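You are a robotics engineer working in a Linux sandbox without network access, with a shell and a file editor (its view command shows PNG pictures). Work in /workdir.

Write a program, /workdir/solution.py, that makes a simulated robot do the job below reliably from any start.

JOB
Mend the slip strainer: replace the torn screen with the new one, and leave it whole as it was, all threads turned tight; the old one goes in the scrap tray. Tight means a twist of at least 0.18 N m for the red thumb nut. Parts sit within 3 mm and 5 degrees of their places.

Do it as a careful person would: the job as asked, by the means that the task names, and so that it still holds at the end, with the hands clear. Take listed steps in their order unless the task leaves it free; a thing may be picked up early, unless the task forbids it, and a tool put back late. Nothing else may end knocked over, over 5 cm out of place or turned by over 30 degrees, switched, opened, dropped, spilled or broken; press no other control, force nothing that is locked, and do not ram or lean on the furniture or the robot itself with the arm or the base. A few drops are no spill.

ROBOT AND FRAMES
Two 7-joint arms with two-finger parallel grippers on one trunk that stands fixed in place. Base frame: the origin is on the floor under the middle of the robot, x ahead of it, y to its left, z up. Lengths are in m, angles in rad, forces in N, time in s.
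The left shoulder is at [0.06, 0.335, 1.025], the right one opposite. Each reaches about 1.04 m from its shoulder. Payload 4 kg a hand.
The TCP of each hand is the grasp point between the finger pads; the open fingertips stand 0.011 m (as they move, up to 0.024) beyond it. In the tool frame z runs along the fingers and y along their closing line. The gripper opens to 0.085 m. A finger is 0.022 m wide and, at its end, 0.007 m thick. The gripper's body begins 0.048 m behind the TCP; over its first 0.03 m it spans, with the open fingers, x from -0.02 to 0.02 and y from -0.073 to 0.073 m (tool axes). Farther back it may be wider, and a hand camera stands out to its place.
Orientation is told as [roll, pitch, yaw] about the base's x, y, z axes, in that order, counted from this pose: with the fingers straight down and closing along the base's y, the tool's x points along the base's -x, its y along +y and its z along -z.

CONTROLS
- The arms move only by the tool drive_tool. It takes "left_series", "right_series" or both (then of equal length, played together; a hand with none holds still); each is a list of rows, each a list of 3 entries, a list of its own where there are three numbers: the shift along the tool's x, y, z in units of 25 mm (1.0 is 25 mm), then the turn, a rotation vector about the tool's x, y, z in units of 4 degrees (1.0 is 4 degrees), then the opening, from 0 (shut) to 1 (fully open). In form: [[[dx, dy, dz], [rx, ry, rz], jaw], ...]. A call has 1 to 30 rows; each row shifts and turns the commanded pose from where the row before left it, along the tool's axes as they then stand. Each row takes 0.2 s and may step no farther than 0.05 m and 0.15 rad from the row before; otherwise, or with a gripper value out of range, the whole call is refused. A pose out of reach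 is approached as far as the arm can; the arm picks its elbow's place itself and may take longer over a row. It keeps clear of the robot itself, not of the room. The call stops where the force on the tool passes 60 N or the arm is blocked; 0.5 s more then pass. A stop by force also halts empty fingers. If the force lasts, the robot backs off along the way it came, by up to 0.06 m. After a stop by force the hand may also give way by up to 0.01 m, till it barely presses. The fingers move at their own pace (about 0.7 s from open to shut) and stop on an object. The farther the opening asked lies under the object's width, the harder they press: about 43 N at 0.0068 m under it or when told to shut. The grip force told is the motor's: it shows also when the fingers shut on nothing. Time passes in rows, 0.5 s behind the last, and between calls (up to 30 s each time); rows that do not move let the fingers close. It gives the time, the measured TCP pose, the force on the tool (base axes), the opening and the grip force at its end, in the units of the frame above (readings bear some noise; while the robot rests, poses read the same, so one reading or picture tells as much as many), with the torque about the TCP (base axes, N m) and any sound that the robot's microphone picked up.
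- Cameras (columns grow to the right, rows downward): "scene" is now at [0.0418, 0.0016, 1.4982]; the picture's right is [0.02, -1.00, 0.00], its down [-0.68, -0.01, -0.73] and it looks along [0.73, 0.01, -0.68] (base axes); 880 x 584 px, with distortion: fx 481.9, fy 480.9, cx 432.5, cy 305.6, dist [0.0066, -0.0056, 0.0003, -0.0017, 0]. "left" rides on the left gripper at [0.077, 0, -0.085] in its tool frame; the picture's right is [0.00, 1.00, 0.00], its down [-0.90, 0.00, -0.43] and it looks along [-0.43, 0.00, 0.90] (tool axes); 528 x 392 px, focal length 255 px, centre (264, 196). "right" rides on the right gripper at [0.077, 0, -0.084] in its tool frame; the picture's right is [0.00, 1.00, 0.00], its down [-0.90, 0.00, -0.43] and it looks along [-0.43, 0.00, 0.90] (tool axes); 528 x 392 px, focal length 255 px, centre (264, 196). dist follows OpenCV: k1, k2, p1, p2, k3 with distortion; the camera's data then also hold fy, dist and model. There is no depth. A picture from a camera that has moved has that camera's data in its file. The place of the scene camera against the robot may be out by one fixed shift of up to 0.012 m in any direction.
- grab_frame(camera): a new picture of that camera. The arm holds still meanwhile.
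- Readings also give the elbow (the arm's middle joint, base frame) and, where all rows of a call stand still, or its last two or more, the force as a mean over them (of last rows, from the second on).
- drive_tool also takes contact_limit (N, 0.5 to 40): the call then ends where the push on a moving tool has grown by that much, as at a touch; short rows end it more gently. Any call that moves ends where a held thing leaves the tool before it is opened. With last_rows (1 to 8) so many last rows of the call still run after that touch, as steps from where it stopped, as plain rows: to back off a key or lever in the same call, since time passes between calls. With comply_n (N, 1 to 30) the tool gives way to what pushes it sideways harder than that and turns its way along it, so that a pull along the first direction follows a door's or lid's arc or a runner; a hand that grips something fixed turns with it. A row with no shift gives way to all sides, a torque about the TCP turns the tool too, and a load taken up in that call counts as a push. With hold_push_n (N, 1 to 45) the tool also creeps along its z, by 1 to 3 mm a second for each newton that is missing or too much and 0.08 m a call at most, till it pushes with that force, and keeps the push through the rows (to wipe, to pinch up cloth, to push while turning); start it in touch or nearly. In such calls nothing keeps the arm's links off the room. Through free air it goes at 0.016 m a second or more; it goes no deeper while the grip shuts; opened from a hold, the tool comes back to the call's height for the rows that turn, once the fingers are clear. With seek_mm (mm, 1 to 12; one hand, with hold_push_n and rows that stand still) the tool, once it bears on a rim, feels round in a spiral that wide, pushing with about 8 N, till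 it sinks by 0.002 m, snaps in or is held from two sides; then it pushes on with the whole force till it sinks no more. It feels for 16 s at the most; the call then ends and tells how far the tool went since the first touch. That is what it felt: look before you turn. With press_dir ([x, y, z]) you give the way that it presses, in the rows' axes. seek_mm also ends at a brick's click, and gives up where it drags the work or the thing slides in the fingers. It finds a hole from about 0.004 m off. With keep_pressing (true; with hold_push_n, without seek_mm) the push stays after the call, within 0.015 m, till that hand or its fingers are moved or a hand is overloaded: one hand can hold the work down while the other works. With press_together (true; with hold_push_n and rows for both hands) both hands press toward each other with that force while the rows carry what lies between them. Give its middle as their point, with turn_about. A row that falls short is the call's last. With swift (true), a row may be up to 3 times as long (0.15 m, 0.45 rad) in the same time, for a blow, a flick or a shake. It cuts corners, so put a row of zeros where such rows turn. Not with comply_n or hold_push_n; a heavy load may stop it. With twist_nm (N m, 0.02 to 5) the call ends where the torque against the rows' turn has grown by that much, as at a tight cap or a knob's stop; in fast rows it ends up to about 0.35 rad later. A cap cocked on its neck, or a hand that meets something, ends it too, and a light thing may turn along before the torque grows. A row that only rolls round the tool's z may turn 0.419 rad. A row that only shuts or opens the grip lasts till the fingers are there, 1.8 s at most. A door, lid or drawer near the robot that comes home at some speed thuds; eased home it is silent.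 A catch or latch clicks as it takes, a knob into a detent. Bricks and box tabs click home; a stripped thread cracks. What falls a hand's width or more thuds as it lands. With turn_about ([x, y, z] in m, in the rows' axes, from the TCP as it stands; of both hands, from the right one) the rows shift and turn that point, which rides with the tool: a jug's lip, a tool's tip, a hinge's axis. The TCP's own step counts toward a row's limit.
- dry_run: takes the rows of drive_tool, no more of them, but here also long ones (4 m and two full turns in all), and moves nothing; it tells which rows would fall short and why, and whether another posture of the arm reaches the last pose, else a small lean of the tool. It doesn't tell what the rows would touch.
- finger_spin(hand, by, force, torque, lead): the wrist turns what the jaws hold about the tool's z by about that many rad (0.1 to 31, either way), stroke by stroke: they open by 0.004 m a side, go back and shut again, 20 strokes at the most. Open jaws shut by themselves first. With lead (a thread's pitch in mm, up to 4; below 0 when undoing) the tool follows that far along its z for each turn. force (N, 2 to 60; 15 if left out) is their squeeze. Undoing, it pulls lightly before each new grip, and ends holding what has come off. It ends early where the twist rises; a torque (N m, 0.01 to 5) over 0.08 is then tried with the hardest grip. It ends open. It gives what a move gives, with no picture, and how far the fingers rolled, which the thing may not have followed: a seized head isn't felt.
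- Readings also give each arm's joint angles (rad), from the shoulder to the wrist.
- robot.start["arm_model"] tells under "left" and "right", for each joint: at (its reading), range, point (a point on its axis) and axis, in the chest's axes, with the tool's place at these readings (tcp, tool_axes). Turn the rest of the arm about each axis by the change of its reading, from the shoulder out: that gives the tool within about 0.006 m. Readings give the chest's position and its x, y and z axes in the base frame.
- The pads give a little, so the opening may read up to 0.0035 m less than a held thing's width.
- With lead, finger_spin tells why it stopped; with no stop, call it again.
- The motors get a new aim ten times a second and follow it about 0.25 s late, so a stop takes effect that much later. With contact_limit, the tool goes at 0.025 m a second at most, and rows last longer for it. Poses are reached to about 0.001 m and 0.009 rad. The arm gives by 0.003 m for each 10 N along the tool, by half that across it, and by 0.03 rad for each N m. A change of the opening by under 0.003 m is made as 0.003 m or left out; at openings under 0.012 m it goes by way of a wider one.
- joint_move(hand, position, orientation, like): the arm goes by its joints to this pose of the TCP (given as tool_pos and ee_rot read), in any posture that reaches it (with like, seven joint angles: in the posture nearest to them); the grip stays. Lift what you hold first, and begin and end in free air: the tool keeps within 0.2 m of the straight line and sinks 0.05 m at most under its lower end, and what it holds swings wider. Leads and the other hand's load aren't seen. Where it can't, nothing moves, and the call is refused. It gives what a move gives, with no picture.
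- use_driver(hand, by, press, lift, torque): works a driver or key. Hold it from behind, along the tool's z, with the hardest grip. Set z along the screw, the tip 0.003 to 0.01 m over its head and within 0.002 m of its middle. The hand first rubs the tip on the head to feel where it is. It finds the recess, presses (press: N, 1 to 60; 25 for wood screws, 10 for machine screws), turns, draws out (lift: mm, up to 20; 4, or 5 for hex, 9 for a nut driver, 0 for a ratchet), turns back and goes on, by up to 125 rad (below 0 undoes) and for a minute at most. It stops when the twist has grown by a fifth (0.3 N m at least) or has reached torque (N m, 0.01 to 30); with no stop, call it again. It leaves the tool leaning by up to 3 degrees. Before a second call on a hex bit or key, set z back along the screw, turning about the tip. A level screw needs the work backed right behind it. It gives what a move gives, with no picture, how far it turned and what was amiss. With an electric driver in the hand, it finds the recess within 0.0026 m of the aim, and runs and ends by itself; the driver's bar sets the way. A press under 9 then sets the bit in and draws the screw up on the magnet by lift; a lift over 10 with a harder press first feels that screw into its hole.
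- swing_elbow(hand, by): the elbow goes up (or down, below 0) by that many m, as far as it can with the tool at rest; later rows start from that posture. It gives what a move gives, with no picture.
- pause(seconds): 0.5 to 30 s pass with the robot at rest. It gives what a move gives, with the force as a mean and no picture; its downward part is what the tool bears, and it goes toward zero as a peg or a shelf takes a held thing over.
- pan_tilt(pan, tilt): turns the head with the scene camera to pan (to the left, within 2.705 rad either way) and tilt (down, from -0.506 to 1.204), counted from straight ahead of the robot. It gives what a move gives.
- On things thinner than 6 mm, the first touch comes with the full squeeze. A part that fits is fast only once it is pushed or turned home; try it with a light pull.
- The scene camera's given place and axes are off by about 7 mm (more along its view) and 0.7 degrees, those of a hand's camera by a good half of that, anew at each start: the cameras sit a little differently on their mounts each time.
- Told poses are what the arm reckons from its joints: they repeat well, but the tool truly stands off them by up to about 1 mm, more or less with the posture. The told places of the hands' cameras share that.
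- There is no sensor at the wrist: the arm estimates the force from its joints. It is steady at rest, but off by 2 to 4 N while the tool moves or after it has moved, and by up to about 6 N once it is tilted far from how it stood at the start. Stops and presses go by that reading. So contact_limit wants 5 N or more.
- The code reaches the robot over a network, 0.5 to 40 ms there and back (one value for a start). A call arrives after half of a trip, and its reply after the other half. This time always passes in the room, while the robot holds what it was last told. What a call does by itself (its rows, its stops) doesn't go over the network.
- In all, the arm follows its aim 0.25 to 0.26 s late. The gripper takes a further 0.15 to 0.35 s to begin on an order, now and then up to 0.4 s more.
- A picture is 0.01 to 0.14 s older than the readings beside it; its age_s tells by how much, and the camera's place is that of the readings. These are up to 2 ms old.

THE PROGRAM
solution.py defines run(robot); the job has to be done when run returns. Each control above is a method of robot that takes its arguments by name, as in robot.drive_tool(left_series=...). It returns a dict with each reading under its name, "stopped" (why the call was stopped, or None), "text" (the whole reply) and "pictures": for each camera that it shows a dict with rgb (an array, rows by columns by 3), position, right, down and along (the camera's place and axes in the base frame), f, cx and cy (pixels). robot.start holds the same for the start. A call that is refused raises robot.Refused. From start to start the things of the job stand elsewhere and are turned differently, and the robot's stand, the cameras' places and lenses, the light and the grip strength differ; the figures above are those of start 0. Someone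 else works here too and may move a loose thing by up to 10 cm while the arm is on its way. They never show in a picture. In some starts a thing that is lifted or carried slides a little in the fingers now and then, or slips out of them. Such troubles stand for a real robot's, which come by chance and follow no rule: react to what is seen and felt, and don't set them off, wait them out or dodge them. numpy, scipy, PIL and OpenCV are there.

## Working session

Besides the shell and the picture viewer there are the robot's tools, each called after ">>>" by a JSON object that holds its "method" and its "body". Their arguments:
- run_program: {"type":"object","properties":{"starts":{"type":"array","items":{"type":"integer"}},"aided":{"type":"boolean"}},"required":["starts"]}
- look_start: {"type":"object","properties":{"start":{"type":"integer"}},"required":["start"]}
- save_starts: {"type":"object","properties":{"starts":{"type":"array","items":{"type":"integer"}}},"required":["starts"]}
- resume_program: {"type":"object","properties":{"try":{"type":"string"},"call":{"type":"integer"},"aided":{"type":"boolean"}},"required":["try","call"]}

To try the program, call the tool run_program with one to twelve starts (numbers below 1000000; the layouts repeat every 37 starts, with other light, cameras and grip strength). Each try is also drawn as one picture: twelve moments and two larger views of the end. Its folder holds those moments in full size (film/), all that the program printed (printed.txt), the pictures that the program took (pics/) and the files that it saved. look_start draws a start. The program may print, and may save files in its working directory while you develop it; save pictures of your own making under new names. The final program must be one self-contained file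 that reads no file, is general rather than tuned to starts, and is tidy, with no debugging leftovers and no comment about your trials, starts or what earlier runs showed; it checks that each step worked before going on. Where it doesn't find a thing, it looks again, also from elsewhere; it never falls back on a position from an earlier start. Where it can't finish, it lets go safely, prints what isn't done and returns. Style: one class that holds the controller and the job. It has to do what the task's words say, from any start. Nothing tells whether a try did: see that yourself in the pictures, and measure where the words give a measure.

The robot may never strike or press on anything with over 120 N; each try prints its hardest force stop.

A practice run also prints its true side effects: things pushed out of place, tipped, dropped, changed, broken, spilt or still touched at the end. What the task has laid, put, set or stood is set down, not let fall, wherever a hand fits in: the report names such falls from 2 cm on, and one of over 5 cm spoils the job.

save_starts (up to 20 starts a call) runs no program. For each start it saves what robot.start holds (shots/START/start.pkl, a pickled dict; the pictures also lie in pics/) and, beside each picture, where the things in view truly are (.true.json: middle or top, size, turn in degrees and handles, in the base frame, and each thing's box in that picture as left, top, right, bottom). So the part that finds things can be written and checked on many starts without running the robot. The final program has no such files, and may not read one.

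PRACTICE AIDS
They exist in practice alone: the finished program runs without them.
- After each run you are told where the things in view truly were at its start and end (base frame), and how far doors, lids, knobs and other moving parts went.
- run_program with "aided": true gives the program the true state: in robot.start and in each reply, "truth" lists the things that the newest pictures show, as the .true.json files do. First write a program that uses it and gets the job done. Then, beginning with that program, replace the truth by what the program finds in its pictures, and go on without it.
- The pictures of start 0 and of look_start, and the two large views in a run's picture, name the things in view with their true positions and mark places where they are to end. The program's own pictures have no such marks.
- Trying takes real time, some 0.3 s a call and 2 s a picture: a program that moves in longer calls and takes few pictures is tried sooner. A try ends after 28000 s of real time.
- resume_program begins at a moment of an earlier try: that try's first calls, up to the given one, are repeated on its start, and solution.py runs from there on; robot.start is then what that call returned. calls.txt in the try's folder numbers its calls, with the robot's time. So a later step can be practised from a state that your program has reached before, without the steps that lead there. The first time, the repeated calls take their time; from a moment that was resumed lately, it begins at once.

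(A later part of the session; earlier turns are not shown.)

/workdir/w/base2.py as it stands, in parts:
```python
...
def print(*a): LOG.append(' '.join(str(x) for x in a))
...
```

```bash
cd /workdir; for d in runs/007*; do echo == $d; wc -l < $d/log.txt; grep -A8 Traceback $d/log.txt | tail -4 | cut -c1-250; grep -E "heard|left the|fell|short" $d/log.txt | cut -c1-200; done
```

```text
== runs/007_start0
266
        ['heard: thud', 'fingers rolled: 1.92', 'strokes: 2', 'stopped: the grip shut on nothing']
        ['stopped in row 5 (left hand): the held thing left the tool; the commanded pose is now the measured one']
== runs/007_start111
264
== runs/007_start148
145
    b.go(h,at(P(h),0.96),a); a=[0,0,np.pi/2]; b.go(h,at(c,0.96),a); held(h)
                                                                    ~~~~^^^
  File "solution.py", line 78, in held
    if b.st[h+'_grip_width']<0.002: raise RuntimeError('lost')
== runs/007_start185
270
== runs/007_start222
267
== runs/007_start259
264
== runs/007_start37
266
== runs/007_start74
263
```

```bash
cd /workdir; sed -n '118,264p' runs/007_start74/log.txt | grep -v " go t" | sed -E 's/ j47.*//; s/the force on the tool changed.*/contact/' | cut -c1-215
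```

```text
    pic left [('new s', [0.599, 0.047, 0.831], 64.0, 1)]
115 l seek t 615.4 [0.5421, 0.044, 0.8519] [-0.03, 0.005, 1.621] F [-0.7, 0.3, 5.8] Tz -0.08 w 0.0044 27.5
        ['the left tool went since the first touch: [-0.0008, -0.0033, -0.0002]']
    pic left [('new s', [0.599, 0.047, 0.828], 68.0, 1)]
117 l grip t 617.9 [0.5421, 0.044, 0.852] [-0.028, 0.007, 1.62] F [-1.2, 1.7, -0.5] Tz -0.01 w 0.0248 0.1
    pic left [('new s', [0.599, 0.047, 0.827], 68.0, 0)]
    pic left [('brush', [0.601, 0.232, 0.781], 0.0, 0)]
    pic left [('brush', [0.656, 0.239, 0.781], -2.0, 0)]
125 l grip t 628.7 [0.6009, 0.2317, 0.8085] [-0.004, 0.002, -3.142] F [-0.8, 1.5, 0.3] Tz 0.07 w 0.0281 31.2
    pic left [('brush', [0.656, 0.232, 0.781], 0.0, 0)]
    pic left [('brush', [0.599, -0.008, 0.932], -90.0, 0)]
OFFSET [ 0.5 -0.3  0. ]
    pic left [('brush', [0.599, 0.045, 0.888], -90.0, 3)]
    pic left [('brush', [0.6, 0.045, 0.887], -90.0, 3)]
134 l touch t 642.4 [0.5992, 0.1012, 0.8799] [0.002, 0.002, 1.574] F [-0.5, 1.9, -0.8] Tz 0.03 w 0.0281 30.9
        ["stopped in row 25 (left hand): contact
    pic left [('brush', [0.6, 0.046, 0.853], -90.0, 0)]
136 l grip t 644.3 [0.5992, 0.1012, 0.8799] [0.002, 0.002, 1.574] F [-0.4, 1.9, 0.6] Tz 0.04 w 0.0477 0.0
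    pic left [('new s', [0.599, 0.047, 0.827], 68.0, 0), ('brush', [0.6, 0.046, 0.853], -90.0, 0)]
    pic left [('red t', [0.525, 0.331, 0.748], 90.0, 0), ('red t', [0.519, -0.12, 0.748], -90.0, 0)]
nutyaw 90.0
144 l grip t 655.4 [0.5247, 0.3311, 0.7677] [0.0, 0.004, 1.573] F [-0.5, 0.3, 0.5] Tz 0.13 w 0.0281 31.4
    pic left [('red t', [0.525, 0.33, 0.749], 90.0, 2), ('red t', [0.519, -0.12, 0.748], -90.0, 0)]
OFFSET [ 0.4 -0.4  0. ]
    pic left [('red t', [0.599, 0.13, 0.917], 90.0, 1), ('red t', [0.519, -0.12, 0.748], -90.0, 0)]
    pic left [('red t', [0.599, 0.131, 0.898], 90.0, 2), ('red t', [0.519, -0.12, 0.748], -90.0, 0)]
151 l touch t 664.8 [0.5986, 0.1317, 0.9022] [0.005, 0.003, 1.573] F [-1.1, 1.8, -1.0] Tz 0.04 w 0.0278 30.7
        ["stopped in row 14 (left hand): contact
    pic left [('red t', [0.599, 0.131, 0.883], 90.0, 0), ('red t', [0.519, -0.12, 0.748], -90.0, 0)]
153 l spin t 727.9 [0.5981, 0.1306, 0.8986] [0.005, -0.011, -0.524] F [0.0, 2.4, -1.5] Tz 0.11 w 0.0422 0.0
        ['fingers rolled: 14.661', 'strokes: 6']
    pic left [('red t', [0.599, 0.131, 0.881], -30.0, 0), ('red t', [0.519, -0.12, 0.748], -90.0, 0)]
155 l spin t 788.9 [0.5986, 0.131, 0.8965] [-0.012, -0.011, -0.525] F [-0.7, 2.2, 0.0] Tz 0.08 w 0.0422 0.0
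        ['fingers rolled: 12.566', 'strokes: 5']
    pic left [('red t', [0.599, 0.131, 0.878], -30.0, 0), ('red t', [0.519, -0.12, 0.748], -90.0, 0)]
157 l spin t 857.0 [0.5981, 0.1314, 0.8948] [0.002, 0.025, 1.965] F [-0.7, 1.2, -0.5] Tz 0.15 w 0.0422 0.0
        ['fingers rolled: 10.786', 'strokes: 6', 'stopped: the twist at the wrist rose to the torque asked for']
    pic left [('red t', [0.599, 0.131, 0.876], 66.0, 0), ('red t', [0.519, -0.12, 0.748], -90.0, 0)]
160 l grip t 861.8 [0.5981, 0.1309, 0.8955] [0.003, 0.004, -3.14] F [-0.9, -1.0, 0.7] Tz 0.13 w 0.03 30.9
161 l twist 0.2 t 862.8 [0.5984, 0.131, 0.8955] [0.004, 0.003, 3.124] F [-0.3, -0.4, 0.3] Tz -0.07 w 0.03 31.1
        ['stopped in row 2 (left hand): the torque grew by the amount asked; the commanded pose is now the measured one']
162 l pause t 863.8 [0.5984, 0.131, 0.8955] [0.005, 0.004, 3.129] F [-0.7, 0.1, 0.6] Tz 0.11 w 0.03 31.2
163 l grip t 865.7 [0.5984, 0.131, 0.8955] [0.005, 0.004, 3.129] F [-0.8, 0.1, -0.5] Tz 0.11 w 0.0448 0.1
    pic left [('strai', [0.599, 0.046, 0.811], -90.0, 0), ('red t', [0.599, 0.131, 0.876], 67.0, 0), ('red t', [0.519, -0.12, 0.748], -90.0, 0)]
166 l grip t 869.0 [0.5989, 0.1308, 0.8961] [0.002, -0.002, 3.14] F [1.6, 0.1, -0.6] Tz 0.36 w 0.03 30.4
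167 l twist 0.4 t 875.8 [0.5982, 0.131, 0.8958] [0.0, 0.002, 2.461] F [0.6, 0.8, -0.5] Tz 0.1 w 0.0281 30.7
        ['stopped in row 20 (left hand): the torque grew by the amount asked; the commanded pose is now the measured one']
168 l pause t 876.8 [0.5983, 0.131, 0.8958] [0.0, 0.0, 2.461] F [-1.7, 1.3, 0.3] Tz -0.03 w 0.0281 30.7
169 l grip t 879.0 [0.5982, 0.131, 0.8957] [0.0, 0.0, 2.461] F [-0.8, 1.0, -0.7] Tz 0.04 w 0.0448 0.0
    pic left [('strai', [0.599, 0.046, 0.811], -90.0, 0), ('red t', [0.599, 0.131, 0.876], 52.0, 0), ('red t', [0.519, -0.12, 0.748], -90.0, 0)]
172 l grip t 883.0 [0.5987, 0.1309, 0.8958] [0.004, 0.0, -3.135] F [0.2, 3.3, -0.8] Tz 0.31 w 0.0289 30.5
173 l twist 0.7 t 888.0 [0.5983, 0.1309, 0.8957] [-0.002, 0.001, 2.459] F [0.6, 0.1, -1.4] Tz 0.66 w 0.0278 30.7
174 l pause t 889.0 [0.5983, 0.1309, 0.8957] [-0.004, 0.001, 2.452] F [0.8, -0.1, -1.1] Tz 0.45 w 0.0278 30.6
175 l grip t 890.9 [0.5983, 0.1309, 0.8957] [-0.004, 0.002, 2.444] F [-0.3, 0.2, -1.1] Tz 0.14 w 0.0448 0.0
    pic left [('strai', [0.599, 0.046, 0.811], -90.0, 0), ('red t', [0.599, 0.131, 0.876], 51.0, 0), ('red t', [0.519, -0.12, 0.748], -90.0, 0)]
178 l grip t 894.8 [0.5981, 0.1308, 0.8959] [0.0, 0.0, -3.135] F [0.7, 1.0, -3.0] Tz 0.19 w 0.0289 31.1
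179 l twist 1.2 t 899.7 [0.5986, 0.1308, 0.8958] [-0.002, 0.0, 2.459] F [-0.9, 0.3, 1.0] Tz 0.35 w 0.0278 30.5
180 l pause t 900.7 [0.5985, 0.1308, 0.8958] [-0.003, -0.002, 2.452] F [0.2, -0.4, 0.0] Tz -0.03 w 0.0278 30.4
181 l grip t 902.6 [0.5985, 0.1309, 0.8958] [0.003, 0.005, 2.443] F [-0.1, 0.3, 0.2] Tz 0.0 w 0.0448 0.0
    pic left [('strai', [0.599, 0.046, 0.811], -90.0, 0), ('red t', [0.599, 0.131, 0.876], 50.0, 0), ('red t', [0.519, -0.12, 0.748], -90.0, 0)]
    pic left [('strai', [0.599, 0.046, 0.811], -90.0, 0), ('new s', [0.599, 0.047, 0.827], 67.0, 0), ('brush', [0.6, 0.046, 0.853], -90.0, 0), ('red t', [0.599, 0.131, 0.876], 50.0, 0), ('red t', [0.519, -0.12, 0.74
    pic right [('red t', [0.599, 0.131, 0.876], 50.0, 0), ('red t', [0.519, -0.12, 0.748], -90.0, 0)]
nutyaw -90.0
191 r grip t 919.4 [0.5186, -0.1202, 0.7675] [-0.002, 0.001, -1.567] F [0.9, -0.7, 2.5] Tz -0.16 w 0.0278 30.7
    pic right [('red t', [0.599, 0.131, 0.876], 50.0, 0), ('red t', [0.518, -0.12, 0.749], -90.0, 1)]
OFFSET [-1.5  0.7  0. ]
    pic right [('red t', [0.599, 0.131, 0.876], 50.0, 0), ('red t', [0.599, -0.04, 0.916], -90.0, 1)]
    pic right [('red t', [0.599, 0.131, 0.876], 50.0, 0), ('red t', [0.597, -0.038, 0.899], -90.0, 1)]
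198 r touch t 927.6 [0.5979, -0.0385, 0.9016] [0.001, -0.002, -1.567] F [1.6, -0.6, 1.4] Tz 0.01 w 0.0278 30.9
        ["stopped in row 13 (right hand): contact
    pic right [('red t', [0.599, 0.131, 0.876], 50.0, 0), ('red t', [0.598, -0.039, 0.883], -90.0, 0)]
200 r spin t 992.3 [0.5982, -0.0384, 0.8983] [0.003, -0.016, 0.524] F [1.4, -1.6, 0.5] Tz -0.02 w 0.0414 0.1
        ['fingers rolled: 16.755', 'strokes: 6']
    pic right [('red t', [0.599, 0.131, 0.876], 50.0, 0), ('red t', [0.598, -0.039, 0.88], 29.0, 0)]
202 r spin t 1052.1 [0.598, -0.0381, 0.8959] [-0.009, 0.0, 0.524] F [1.7, -0.1, 0.3] Tz -0.04 w 0.0414 0.1
        ['fingers rolled: 12.566', 'strokes: 5']
    pic right [('red t', [0.599, 0.131, 0.876], 50.0, 0), ('red t', [0.598, -0.039, 0.878], 29.0, 0)]
204 r spin t 1107.7 [0.5981, -0.0387, 0.8929] [0.007, 0.014, 1.984] F [0.9, 1.0, 0.0] Tz -0.05 w 0.0414 0.1
        ['fingers rolled: 8.954', 'strokes: 5', 'stopped: the twist at the wrist rose to the torque asked for']
    pic right [('red t', [0.599, 0.131, 0.876], 50.0, 0), ('red t', [0.598, -0.039, 0.876], -113.0, 0)]
207 r grip t 1112.6 [0.5981, -0.0383, 0.893] [0.0, 0.0, 3.14] F [-0.1, 1.2, 0.9] Tz -0.06 w 0.03 30.8
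208 r twist 0.2 t 1113.4 [0.5981, -0.0383, 0.893] [-0.002, 0.0, 3.129] F [1.4, 1.5, -0.3] Tz -0.15 w 0.03 31.0
        ['stopped in row 2 (right hand): the torque grew by the amount asked; the commanded pose is now the measured one']
209 r pause t 1114.5 [0.5981, -0.0383, 0.893] [-0.002, 0.0, 3.135] F [0.6, 0.6, -0.5] Tz -0.17 w 0.03 31.3
210 r grip t 1116.4 [0.5981, -0.0383, 0.893] [-0.002, 0.0, 3.135] F [1.1, 0.4, -0.2] Tz -0.03 w 0.0448 0.0
    pic right [('strai', [0.598, 0.046, 0.811], -90.0, 0), ('red t', [0.599, 0.131, 0.876], 50.0, 0), ('red t', [0.598, -0.039, 0.876], -114.0, 0)]
213 r grip t 1119.5 [0.5981, -0.0383, 0.893] [-0.002, 0.0, -3.14] F [0.9, 1.4, 0.4] Tz 0.06 w 0.03 30.4
214 r twist 0.4 t 1120.6 [0.5981, -0.0383, 0.8928] [-0.002, 0.0, 3.089] F [1.6, 1.6, 0.1] Tz -0.28 w 0.03 30.9
        ['stopped in row 3 (right hand): the torque grew by the amount asked; the commanded pose is now the measured one']
215 r pause t 1121.6 [0.5981, -0.0383, 0.8928] [-0.002, 0.0, 3.095] F [0.4, 0.6, 1.0] Tz -0.19 w 0.03 30.9
216 r grip t 1123.5 [0.5981, -0.0383, 0.8928] [-0.002, 0.0, 3.103] F [0.8, 0.7, -0.4] Tz -0.09 w 0.0448 0.1
    pic right [('strai', [0.598, 0.046, 0.811], -90.0, 0), ('red t', [0.599, 0.131, 0.876], 50.0, 0), ('red t', [0.598, -0.039, 0.876], -115.0, 0)]
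219 r grip t 1126.8 [0.598, -0.0383, 0.8928] [0.0, 0.0, 3.137] F [2.1, 1.4, -0.1] Tz -0.06 w 0.03 31.0
220 r twist 0.7 t 1133.7 [0.5978, -0.0383, 0.8925] [-0.002, -0.002, 2.459] F [1.9, 0.8, 0.8] Tz 0.61 w 0.0281 31.0
221 r pause t 1134.8 [0.5978, -0.0383, 0.8924] [0.0, -0.002, 2.451] F [1.0, 0.9, 1.4] Tz 0.19 w 0.0281 30.6
222 r grip t 1136.7 [0.5978, -0.0384, 0.893] [0.0, -0.002, 2.442] F [1.4, -0.1, 1.4] Tz -0.04 w 0.0448 0.1
    pic right [('strai', [0.598, 0.046, 0.811], -90.0, 0), ('red t', [0.599, 0.131, 0.876], 50.0, 0), ('red t', [0.598, -0.039, 0.876], -128.0, 0)]
225 r grip t 1140.5 [0.5984, -0.0383, 0.8934] [0.001, 0.0, -3.136] F [0.8, -0.5, 0.8] Tz 0.0 w 0.0289 30.6
226 r twist 1.2 t 1145.5 [0.5987, -0.0391, 0.8927] [0.002, 0.0, 2.461] F [-0.6, -2.6, -0.4] Tz 0.38 w 0.0278 30.9
227 r pause t 1146.5 [0.5987, -0.0391, 0.8927] [0.002, -0.002, 2.454] F [-0.8, -3.0, 0.8] Tz 0.21 w 0.0278 31.0
228 r grip t 1148.4 [0.5984, -0.0387, 0.8931] [0.002, -0.002, 2.443] F [-0.1, -0.4, 0.4] Tz -0.03 w 0.0448 0.1
    pic right [('strai', [0.598, 0.046, 0.811], -90.0, 0), ('red t', [0.599, 0.131, 0.876], 50.0, 0), ('red t', [0.598, -0.039, 0.876], -129.0, 0)]
    pic right [('strai', [0.598, 0.046, 0.811], -90.0, 0), ('new s', [0.598, 0.047, 0.827], 67.0, 0), ('brush', [0.599, 0.046, 0.853], -90.0, 0), ('red t', [0.599, 0.131, 0.876], 50.0, 0), ('red t', [0.598, -0.039, 
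234 r push t 1155.9 [0.6019, -0.0861, 0.8521] [-0.058, 0.026, -3.131] F [0.5, -4.9, 0.6] Tz -0.06 w 0.0 25.2
        ["stopped in row 8 (right hand): contact
    pic right [('strai', [0.598, 0.046, 0.811], -90.0, 0)]
    pic scene [('strai', [0.598, 0.046, 0.811], -90.0, 0), ('red t', [0.599, 0.131, 0.876], 50.0, 0), ('red t', [0.598, -0.039, 0.876], -129.0, 0)]
```

```bash
cd /workdir; grep -E "pic.*brush" runs/007_start148/log.txt | cut -c1-110; tail -28 runs/007_start148/log.txt | head -16 | sed -E 's/ j47.*//' | cut -c1-150
```

```text
    pic left [('brush', [0.599, 0.046, 0.853], -90.0, 0)]
    pic left [('brush', [0.599, 0.046, 0.853], -90.0, 0)]
    pic left [('brush', [0.598, 0.046, 0.853], -90.0, 0)]
    pic left [('brush', [0.6, 0.046, 0.883], -90.0, 0)]
    pic left [('brush', [0.599, 0.046, 0.933], -90.0, 0)]
    pic left [('brush', [0.6, 0.231, 0.798], 0.0, 0)]
    pic left [('brush', [0.6, 0.231, 0.781], 0.0, 0)]
    pic left [('brush', [0.6, 0.231, 0.781], 0.0, 0)]
    pic scene [('brush', [0.6, 0.231, 0.781], 0.0, 0), ('torn ', [0.599, 0.046, 0.827], -90.0, 0)]
    pic left [('brush', [0.6, 0.231, 0.781], 0.0, 0)]
    pic left [('brush', [0.665, 0.247, 0.781], 0.0, 0)]
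    pic left [('brush', [0.663, 0.239, 0.793], 7.0, 48)]
    pic left [('new s', [0.598, 0.046, 0.827], 64.0, 0), ('brush', [0.663, 0.239, 0.793], 7.0, 48), ('red t', 
    pic right [('new s', [0.598, 0.046, 0.827], 64.0, 0), ('brush', [0.663, 0.239, 0.793], 7.0, 48), ('red t',
    pic scene [('new s', [0.598, 0.046, 0.827], 64.0, 0), ('brush', [0.663, 0.239, 0.793], 7.0, 48), ('red t',
    pic left [('new s', [0.598, 0.045, 0.827], 64.0, 0)]
115 l grip t 601.8 [0.5414, 0.0441, 0.8519] [0.002, 0.004, 1.576] F [-0.6, -1.0, -0.3] Tz -0.16 w 0.0248 0.0
116 l go t 603.5 [0.5418, 0.045, 0.9502] [0.002, 0.004, 1.576] F [0.7, 0.6, -1.9] Tz -0.09 w 0.0248 0.1
    pic left [('new s', [0.598, 0.046, 0.827], 64.0, 0)]
118 l go t 606.8 [0.6008, 0.2313, 0.9502] [0.0, -0.003, 3.14] F [-1.2, -1.3, -0.8] Tz -0.2 w 0.0469 0.1
    pic left [('brush', [0.6, 0.231, 0.781], 0.0, 0)]
120 l go t 608.4 [0.6001, 0.231, 0.8694] [0.0, -0.003, 3.138] F [-0.1, -0.1, -0.5] Tz -0.05 w 0.0469 0.2
    pic left [('brush', [0.665, 0.247, 0.781], 0.0, 0)]
122 l go t 610.7 [0.6002, 0.233, 0.8167] [-0.014, 0.005, -3.14] F [-5.1, 4.0, 14.8] Tz 0.02 w 0.0483 4.4
123 l grip t 613.0 [0.6007, 0.2312, 0.8093] [0.0, 0.003, -3.138] F [-1.5, 0.1, 1.4] Tz -0.22 w 0.0 28.9
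    pic left [('brush', [0.663, 0.239, 0.793], 7.0, 48)]
125 l go t 615.1 [0.6002, 0.2312, 0.9583] [0.0, 0.002, -3.138] F [-0.1, -0.2, -0.7] Tz -0.23 w 0.0 30.7
126 l go t 618.4 [0.5978, 0.0454, 0.9597] [0.005, -0.002, 1.562] F [-1.1, 1.0, -1.3] Tz -0.12 w 0.0 31.1
Traceback (most recent call last):
  File "solution.py", line 64, in run
    try: job(b,robot)
```

```bash
cd /workdir; python3 - <<'E'
import re,glob,ast
for d in sorted(glob.glob('runs/007*')):
    L=open(d+'/log.txt').read().split('\n'); print('==',d)
    out=[];last=None
    for i,l in enumerate(L):
        if l.startswith(('OFFSET','GRASP','nutyaw')): out.append('\n  '+l[:40])
        m=re.match(r' *(\d+) (\w) (touch|seek|spin|twist [\d.]+|pause|push) t \S+ (\[.*?\]) (\[.*?\]) F (\[.*?\]) Tz (\S+) w (\S+) (\S+)',l)
        if m and out:
            p=ast.literal_eval(m[4]); k=m[3]
            nxt=next((x for x in L[i+1:] if x.startswith('    pic')),None)
            T=ast.literal_eval(nxt[nxt.index('['):])
            T=[t for t in T if t[0]!='strai'] or T
            t=min(T,key=lambda t:(t[1][0]-p[0])**2+(t[1][1]-p[1])**2)
            ex=L[i+1] if L[i+1].startswith('        [') else ''
            if k in('touch','seek'): out.append(f'| {k} z{p[2]} g{m[9]} obj{t[1]} y{t[2]} t{t[3]} '+(ex[40:90] if k=='seek' else ''))
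            if k=='spin' and 'stopped' in ex: out.append(f'\n      spin z{t[1][2]} y{t[2]} '+ex[ex.index('stopped'):][:40])
            if k.startswith('twist'): out.append(f'| {k[6:]}{"S" if ex else ""} Tz{m[7]} y{t[2]}')
    print(' '.join(out))
E
```

```text
== runs/007_start0

  GRASP [0, 0.45, np.float64(2.86143114605 
  OFFSET [-1.6 -0.1  0. ] | touch z0.8531 g40.5 obj[0.598, 0.046, 0.829] y5.0 t2  | seek z0.8528 g40.8 obj[0.601, 0.048, 0.83] y9.0 t4 irst touch: [0.0006, 0.0048, -0.0003]'] 
  OFFSET [ 1. -2.  0.] | touch z0.9161 g42.7 obj[0.6, 0.042, 0.875] y-73.0 t32  | seek z0.9086 g43.3 obj[0.599, 0.04, 0.866] y-73.0 t25 irst touch: [-0.0003, 0.0023, -0.0052]', 'stopped  
  nutyaw 90.0 
  OFFSET [-0.5 -0.8  0. ] | touch z0.9087 g42.6 obj[0.598, 0.13, 0.89] y90.0 t0  | seek z0.9042 g42.9 obj[0.602, 0.135, 0.886] y88.0 t1 irst touch: [0.0038, 0.005, -0.0044]', 'stopped in 
      spin z0.756 y177.0 stopped: the grip shut on nothing'] | 0.2S Tz-0.15 y177.0 | 0.4 Tz-0.08 y177.0 | 0.7 Tz0.0 y177.0 | 1.2 Tz-0.06 y177.0 
  nutyaw -90.0 
  OFFSET [-0.  -0.1  0. ] | touch z0.9092 g42.7 obj[0.6, -0.039, 0.89] y-90.0 t0  | seek z0.9026 g42.6 obj[0.598, -0.041, 0.883] y-90.0 t0 first touch: [-0.0019, -0.0022, -0.0064]', 'stoppe 
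      spin z0.876 y-90.0 stopped: the twist at the wrist rose to  | 0.2S Tz-0.03 y-90.0 | 0.4S Tz0.01 y-90.0 | 0.7S Tz0.02 y-90.0 | 1.2 Tz0.16 y-91.0
== runs/007_start111

  GRASP [0, 0.45, np.float64(2.86143114605 
  OFFSET [ 0.1 -0.   0. ] | touch z0.8512 g32.8 obj[0.599, 0.045, 0.828] y4.0 t1  
  OFFSET [-0.3 -0.   0. ] | touch z0.8806 g35.0 obj[0.599, 0.046, 0.853] y-90.0 t0  
  nutyaw 90.0 
  OFFSET [0.9 2.1 0. ] | touch z0.9089 g34.9 obj[0.6, 0.133, 0.89] y90.0 t1  | seek z0.9026 g35.3 obj[0.598, 0.131, 0.883] y90.0 t0 irst touch: [-0.0022, -0.0019, -0.0063]', 'stopped 
      spin z0.876 y64.0 stopped: the twist at the wrist rose to  | 0.2S Tz-0.23 y63.0 | 0.4S Tz-0.07 y59.0 | 0.7 Tz0.3 y52.0 | 1.2 Tz0.06 y49.0 
  nutyaw -89.0 
  OFFSET [0.  1.3 0. ] | touch z0.9025 g34.4 obj[0.599, -0.039, 0.883] y-90.0 t0  
      spin z0.876 y-112.0 stopped: the twist at the wrist rose to  | 0.2S Tz-0.14 y-113.0 | 0.4S Tz-0.03 y-123.0 | 0.7S Tz0.1 y-127.0 | 1.2 Tz0.38 y-130.0
== runs/007_start148

  GRASP [0, 0, np.float64(1.29063481926156 
  OFFSET [-1.6 -1.   0. ] | touch z0.8521 g36.1 obj[0.598, 0.045, 0.827] y64.0 t0 
== runs/007_start185

  GRASP [0, 0.45, np.float64(2.86143114605 
  OFFSET [-0.6  0.6  0. ] | touch z0.8507 g40.7 obj[0.599, 0.047, 0.829] y5.0 t2  | seek z0.851 g40.7 obj[0.598, 0.046, 0.828] y6.0 t1 irst touch: [-0.0024, 0.0, 0.0001]'] 
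  OFFSET [ 0.4 -0.8  0. ] | touch z0.8805 g43.4 obj[0.599, 0.046, 0.853] y-90.0 t0  
  nutyaw 90.0 
  OFFSET [ 0.8 -0.5  0. ] | touch z0.9073 g42.7 obj[0.6, 0.13, 0.889] y90.0 t0  | seek z0.9021 g42.9 obj[0.598, 0.131, 0.883] y90.0 t0 irst touch: [-0.0012, 0.0005, -0.0053]', 'stopped  
      spin z0.876 y69.0 stopped: the twist at the wrist rose to  | 0.2S Tz-0.11 y68.0 | 0.4S Tz-0.42 y67.0 | 0.7 Tz0.22 y51.0 | 1.2 Tz0.02 y40.0 
  nutyaw -90.0 
  OFFSET [ 1.1 -1.5  0. ] | touch z0.907 g42.8 obj[0.6, -0.04, 0.888] y-90.0 t1  | seek z0.9025 g43.4 obj[0.599, -0.041, 0.883] y-91.0 t0 first touch: [-0.0003, -0.0023, -0.0002]'] 
      spin z0.876 y-117.0 stopped: the twist at the wrist rose to  | 0.2S Tz-0.13 y-117.0 | 0.4S Tz-0.01 y-121.0 | 0.7S Tz-0.1 y-133.0 | 1.2 Tz0.08 y-147.0
== runs/007_start222

  GRASP [0, 0.45, np.float64(2.86143114605 
  OFFSET [-0.6 -1.2  0. ] | touch z0.8518 g34.9 obj[0.599, 0.045, 0.828] y5.0 t1  
  OFFSET [ 2.  -0.5  0. ] | touch z0.9026 g36.4 obj[0.601, 0.045, 0.875] y-90.0 t0  | seek z0.8807 g36.7 obj[0.6, 0.046, 0.853] y-90.0 t0 irst touch: [-0.0008, 0.0006, -0.0223]', 'stopped  
  nutyaw 90.0 
  OFFSET [ 2.3 -0.9  0. ] | touch z0.9049 g36.9 obj[0.601, 0.13, 0.89] y90.0 t0  | seek z0.8986 g37.0 obj[0.598, 0.131, 0.883] y90.0 t0 irst touch: [-0.0036, 0.001, -0.0065]', 'stopped i 
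      spin z0.876 y67.0 stopped: the twist at the wrist rose to  | 0.2S Tz-0.59 y67.0 | 0.4S Tz-0.39 y67.0 | 0.7S Tz-0.36 y54.0 | 1.2 Tz0.33 y52.0 
  nutyaw -90.0 
  OFFSET [-0.3  0.7  0. ] | touch z0.9028 g36.6 obj[0.598, -0.039, 0.883] y-90.0 t0  
      spin z0.876 y-115.0 stopped: the twist at the wrist rose to  | 0.2S Tz-0.22 y-116.0 | 0.4S Tz-0.02 y-121.0 | 0.7 Tz0.59 y-128.0 | 1.2 Tz0.4 y-130.0
== runs/007_start259

  GRASP [0, 0.45, np.float64(2.86143114605 
  OFFSET [ 0.6 -0.4  0. ] | touch z0.8512 g32.7 obj[0.6, 0.046, 0.828] y5.0 t1  
  OFFSET [ 0.  -0.7  0. ] | touch z0.8804 g34.9 obj[0.599, 0.045, 0.853] y-90.0 t0  
  nutyaw 90.0 
  OFFSET [0.9 0.7 0. ] | touch z0.9086 g35.3 obj[0.601, 0.132, 0.89] y90.0 t1  | seek z0.9023 g34.5 obj[0.599, 0.131, 0.883] y90.0 t0 irst touch: [-0.0024, -0.0014, -0.0065]', 'stopped 
      spin z0.876 y66.0 stopped: the twist at the wrist rose to  | 0.2S Tz-0.22 y67.0 | 0.4S Tz-0.19 y63.0 | 0.7 Tz0.48 y53.0 | 1.2 Tz0.31 y52.0 
  nutyaw -90.0 
  OFFSET [-1. -1.  0.] | touch z0.9025 g35.1 obj[0.599, -0.039, 0.883] y-90.0 t0  
      spin z0.876 y-113.0 stopped: the twist at the wrist rose to  | 0.2S Tz-0.45 y-112.0 | 0.4S Tz-0.23 y-112.0 | 0.7S Tz-0.06 y-122.0 | 1.2 Tz0.51 y-127.0
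== runs/007_start37

  GRASP [0, 0, np.float64(1.29063481926156 
  OFFSET [-0.   0.2  0. ] | touch z0.8516 g27.8 obj[0.599, 0.046, 0.827] y64.0 t0  
  OFFSET [0.5 1.5 0. ] | touch z0.8826 g30.7 obj[0.599, 0.047, 0.853] y-90.0 t0  
  nutyaw 90.0 
  OFFSET [ 2.1 -0.6  0. ] | touch z0.9085 g30.8 obj[0.601, 0.131, 0.89] y90.0 t1  | seek z0.9017 g30.6 obj[0.598, 0.131, 0.883] y90.0 t0 irst touch: [-0.0026, 0.0005, -0.0066]', 'stopped  
      spin z0.876 y66.0 stopped: the twist at the wrist rose to  | 0.2S Tz-0.1 y66.0 | 0.4S Tz-0.15 y66.0 | 0.7 Tz0.7 y52.0 | 1.2 Tz0.48 y51.0 
  nutyaw -90.0 
  OFFSET [0.1 0.2 0. ] | touch z0.9065 g30.7 obj[0.599, -0.039, 0.888] y-90.0 t1  | seek z0.9017 g31.2 obj[0.599, -0.042, 0.883] y-91.0 t0 first touch: [-0.0003, -0.0028, -0.0005]'] 
      spin z0.876 y-116.0 stopped: the twist at the wrist rose to  | 0.2S Tz-0.31 y-117.0 | 0.4S Tz-0.25 y-120.0 | 0.7 Tz0.44 y-128.0 | 1.2 Tz0.21 y-129.0
== runs/007_start74

  GRASP [0, 0, np.float64(1.29063481926156 
  OFFSET [0.3 2.7 0. ] | touch z0.8546 g28.0 obj[0.599, 0.047, 0.831] y64.0 t1  | seek z0.8519 g27.5 obj[0.599, 0.047, 0.828] y68.0 t1 irst touch: [-0.0008, -0.0033, -0.0002]'] 
  OFFSET [ 0.5 -0.3  0. ] | touch z0.8799 g30.9 obj[0.6, 0.046, 0.853] y-90.0 t0  
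  nutyaw 90.0 
  OFFSET [ 0.4 -0.4  0. ] | touch z0.9022 g30.7 obj[0.599, 0.131, 0.883] y90.0 t0  
      spin z0.876 y66.0 stopped: the twist at the wrist rose to  | 0.2S Tz-0.07 y67.0 | 0.4S Tz0.1 y52.0 | 0.7 Tz0.66 y51.0 | 1.2 Tz0.35 y50.0 
  nutyaw -90.0 
  OFFSET [-1.5  0.7  0. ] | touch z0.9016 g30.9 obj[0.598, -0.039, 0.883] y-90.0 t0  
      spin z0.876 y-113.0 stopped: the twist at the wrist rose to  | 0.2S Tz-0.15 y-114.0 | 0.4S Tz-0.28 y-115.0 | 0.7 Tz0.61 y-128.0 | 1.2 Tz0.38 y-129.0
```

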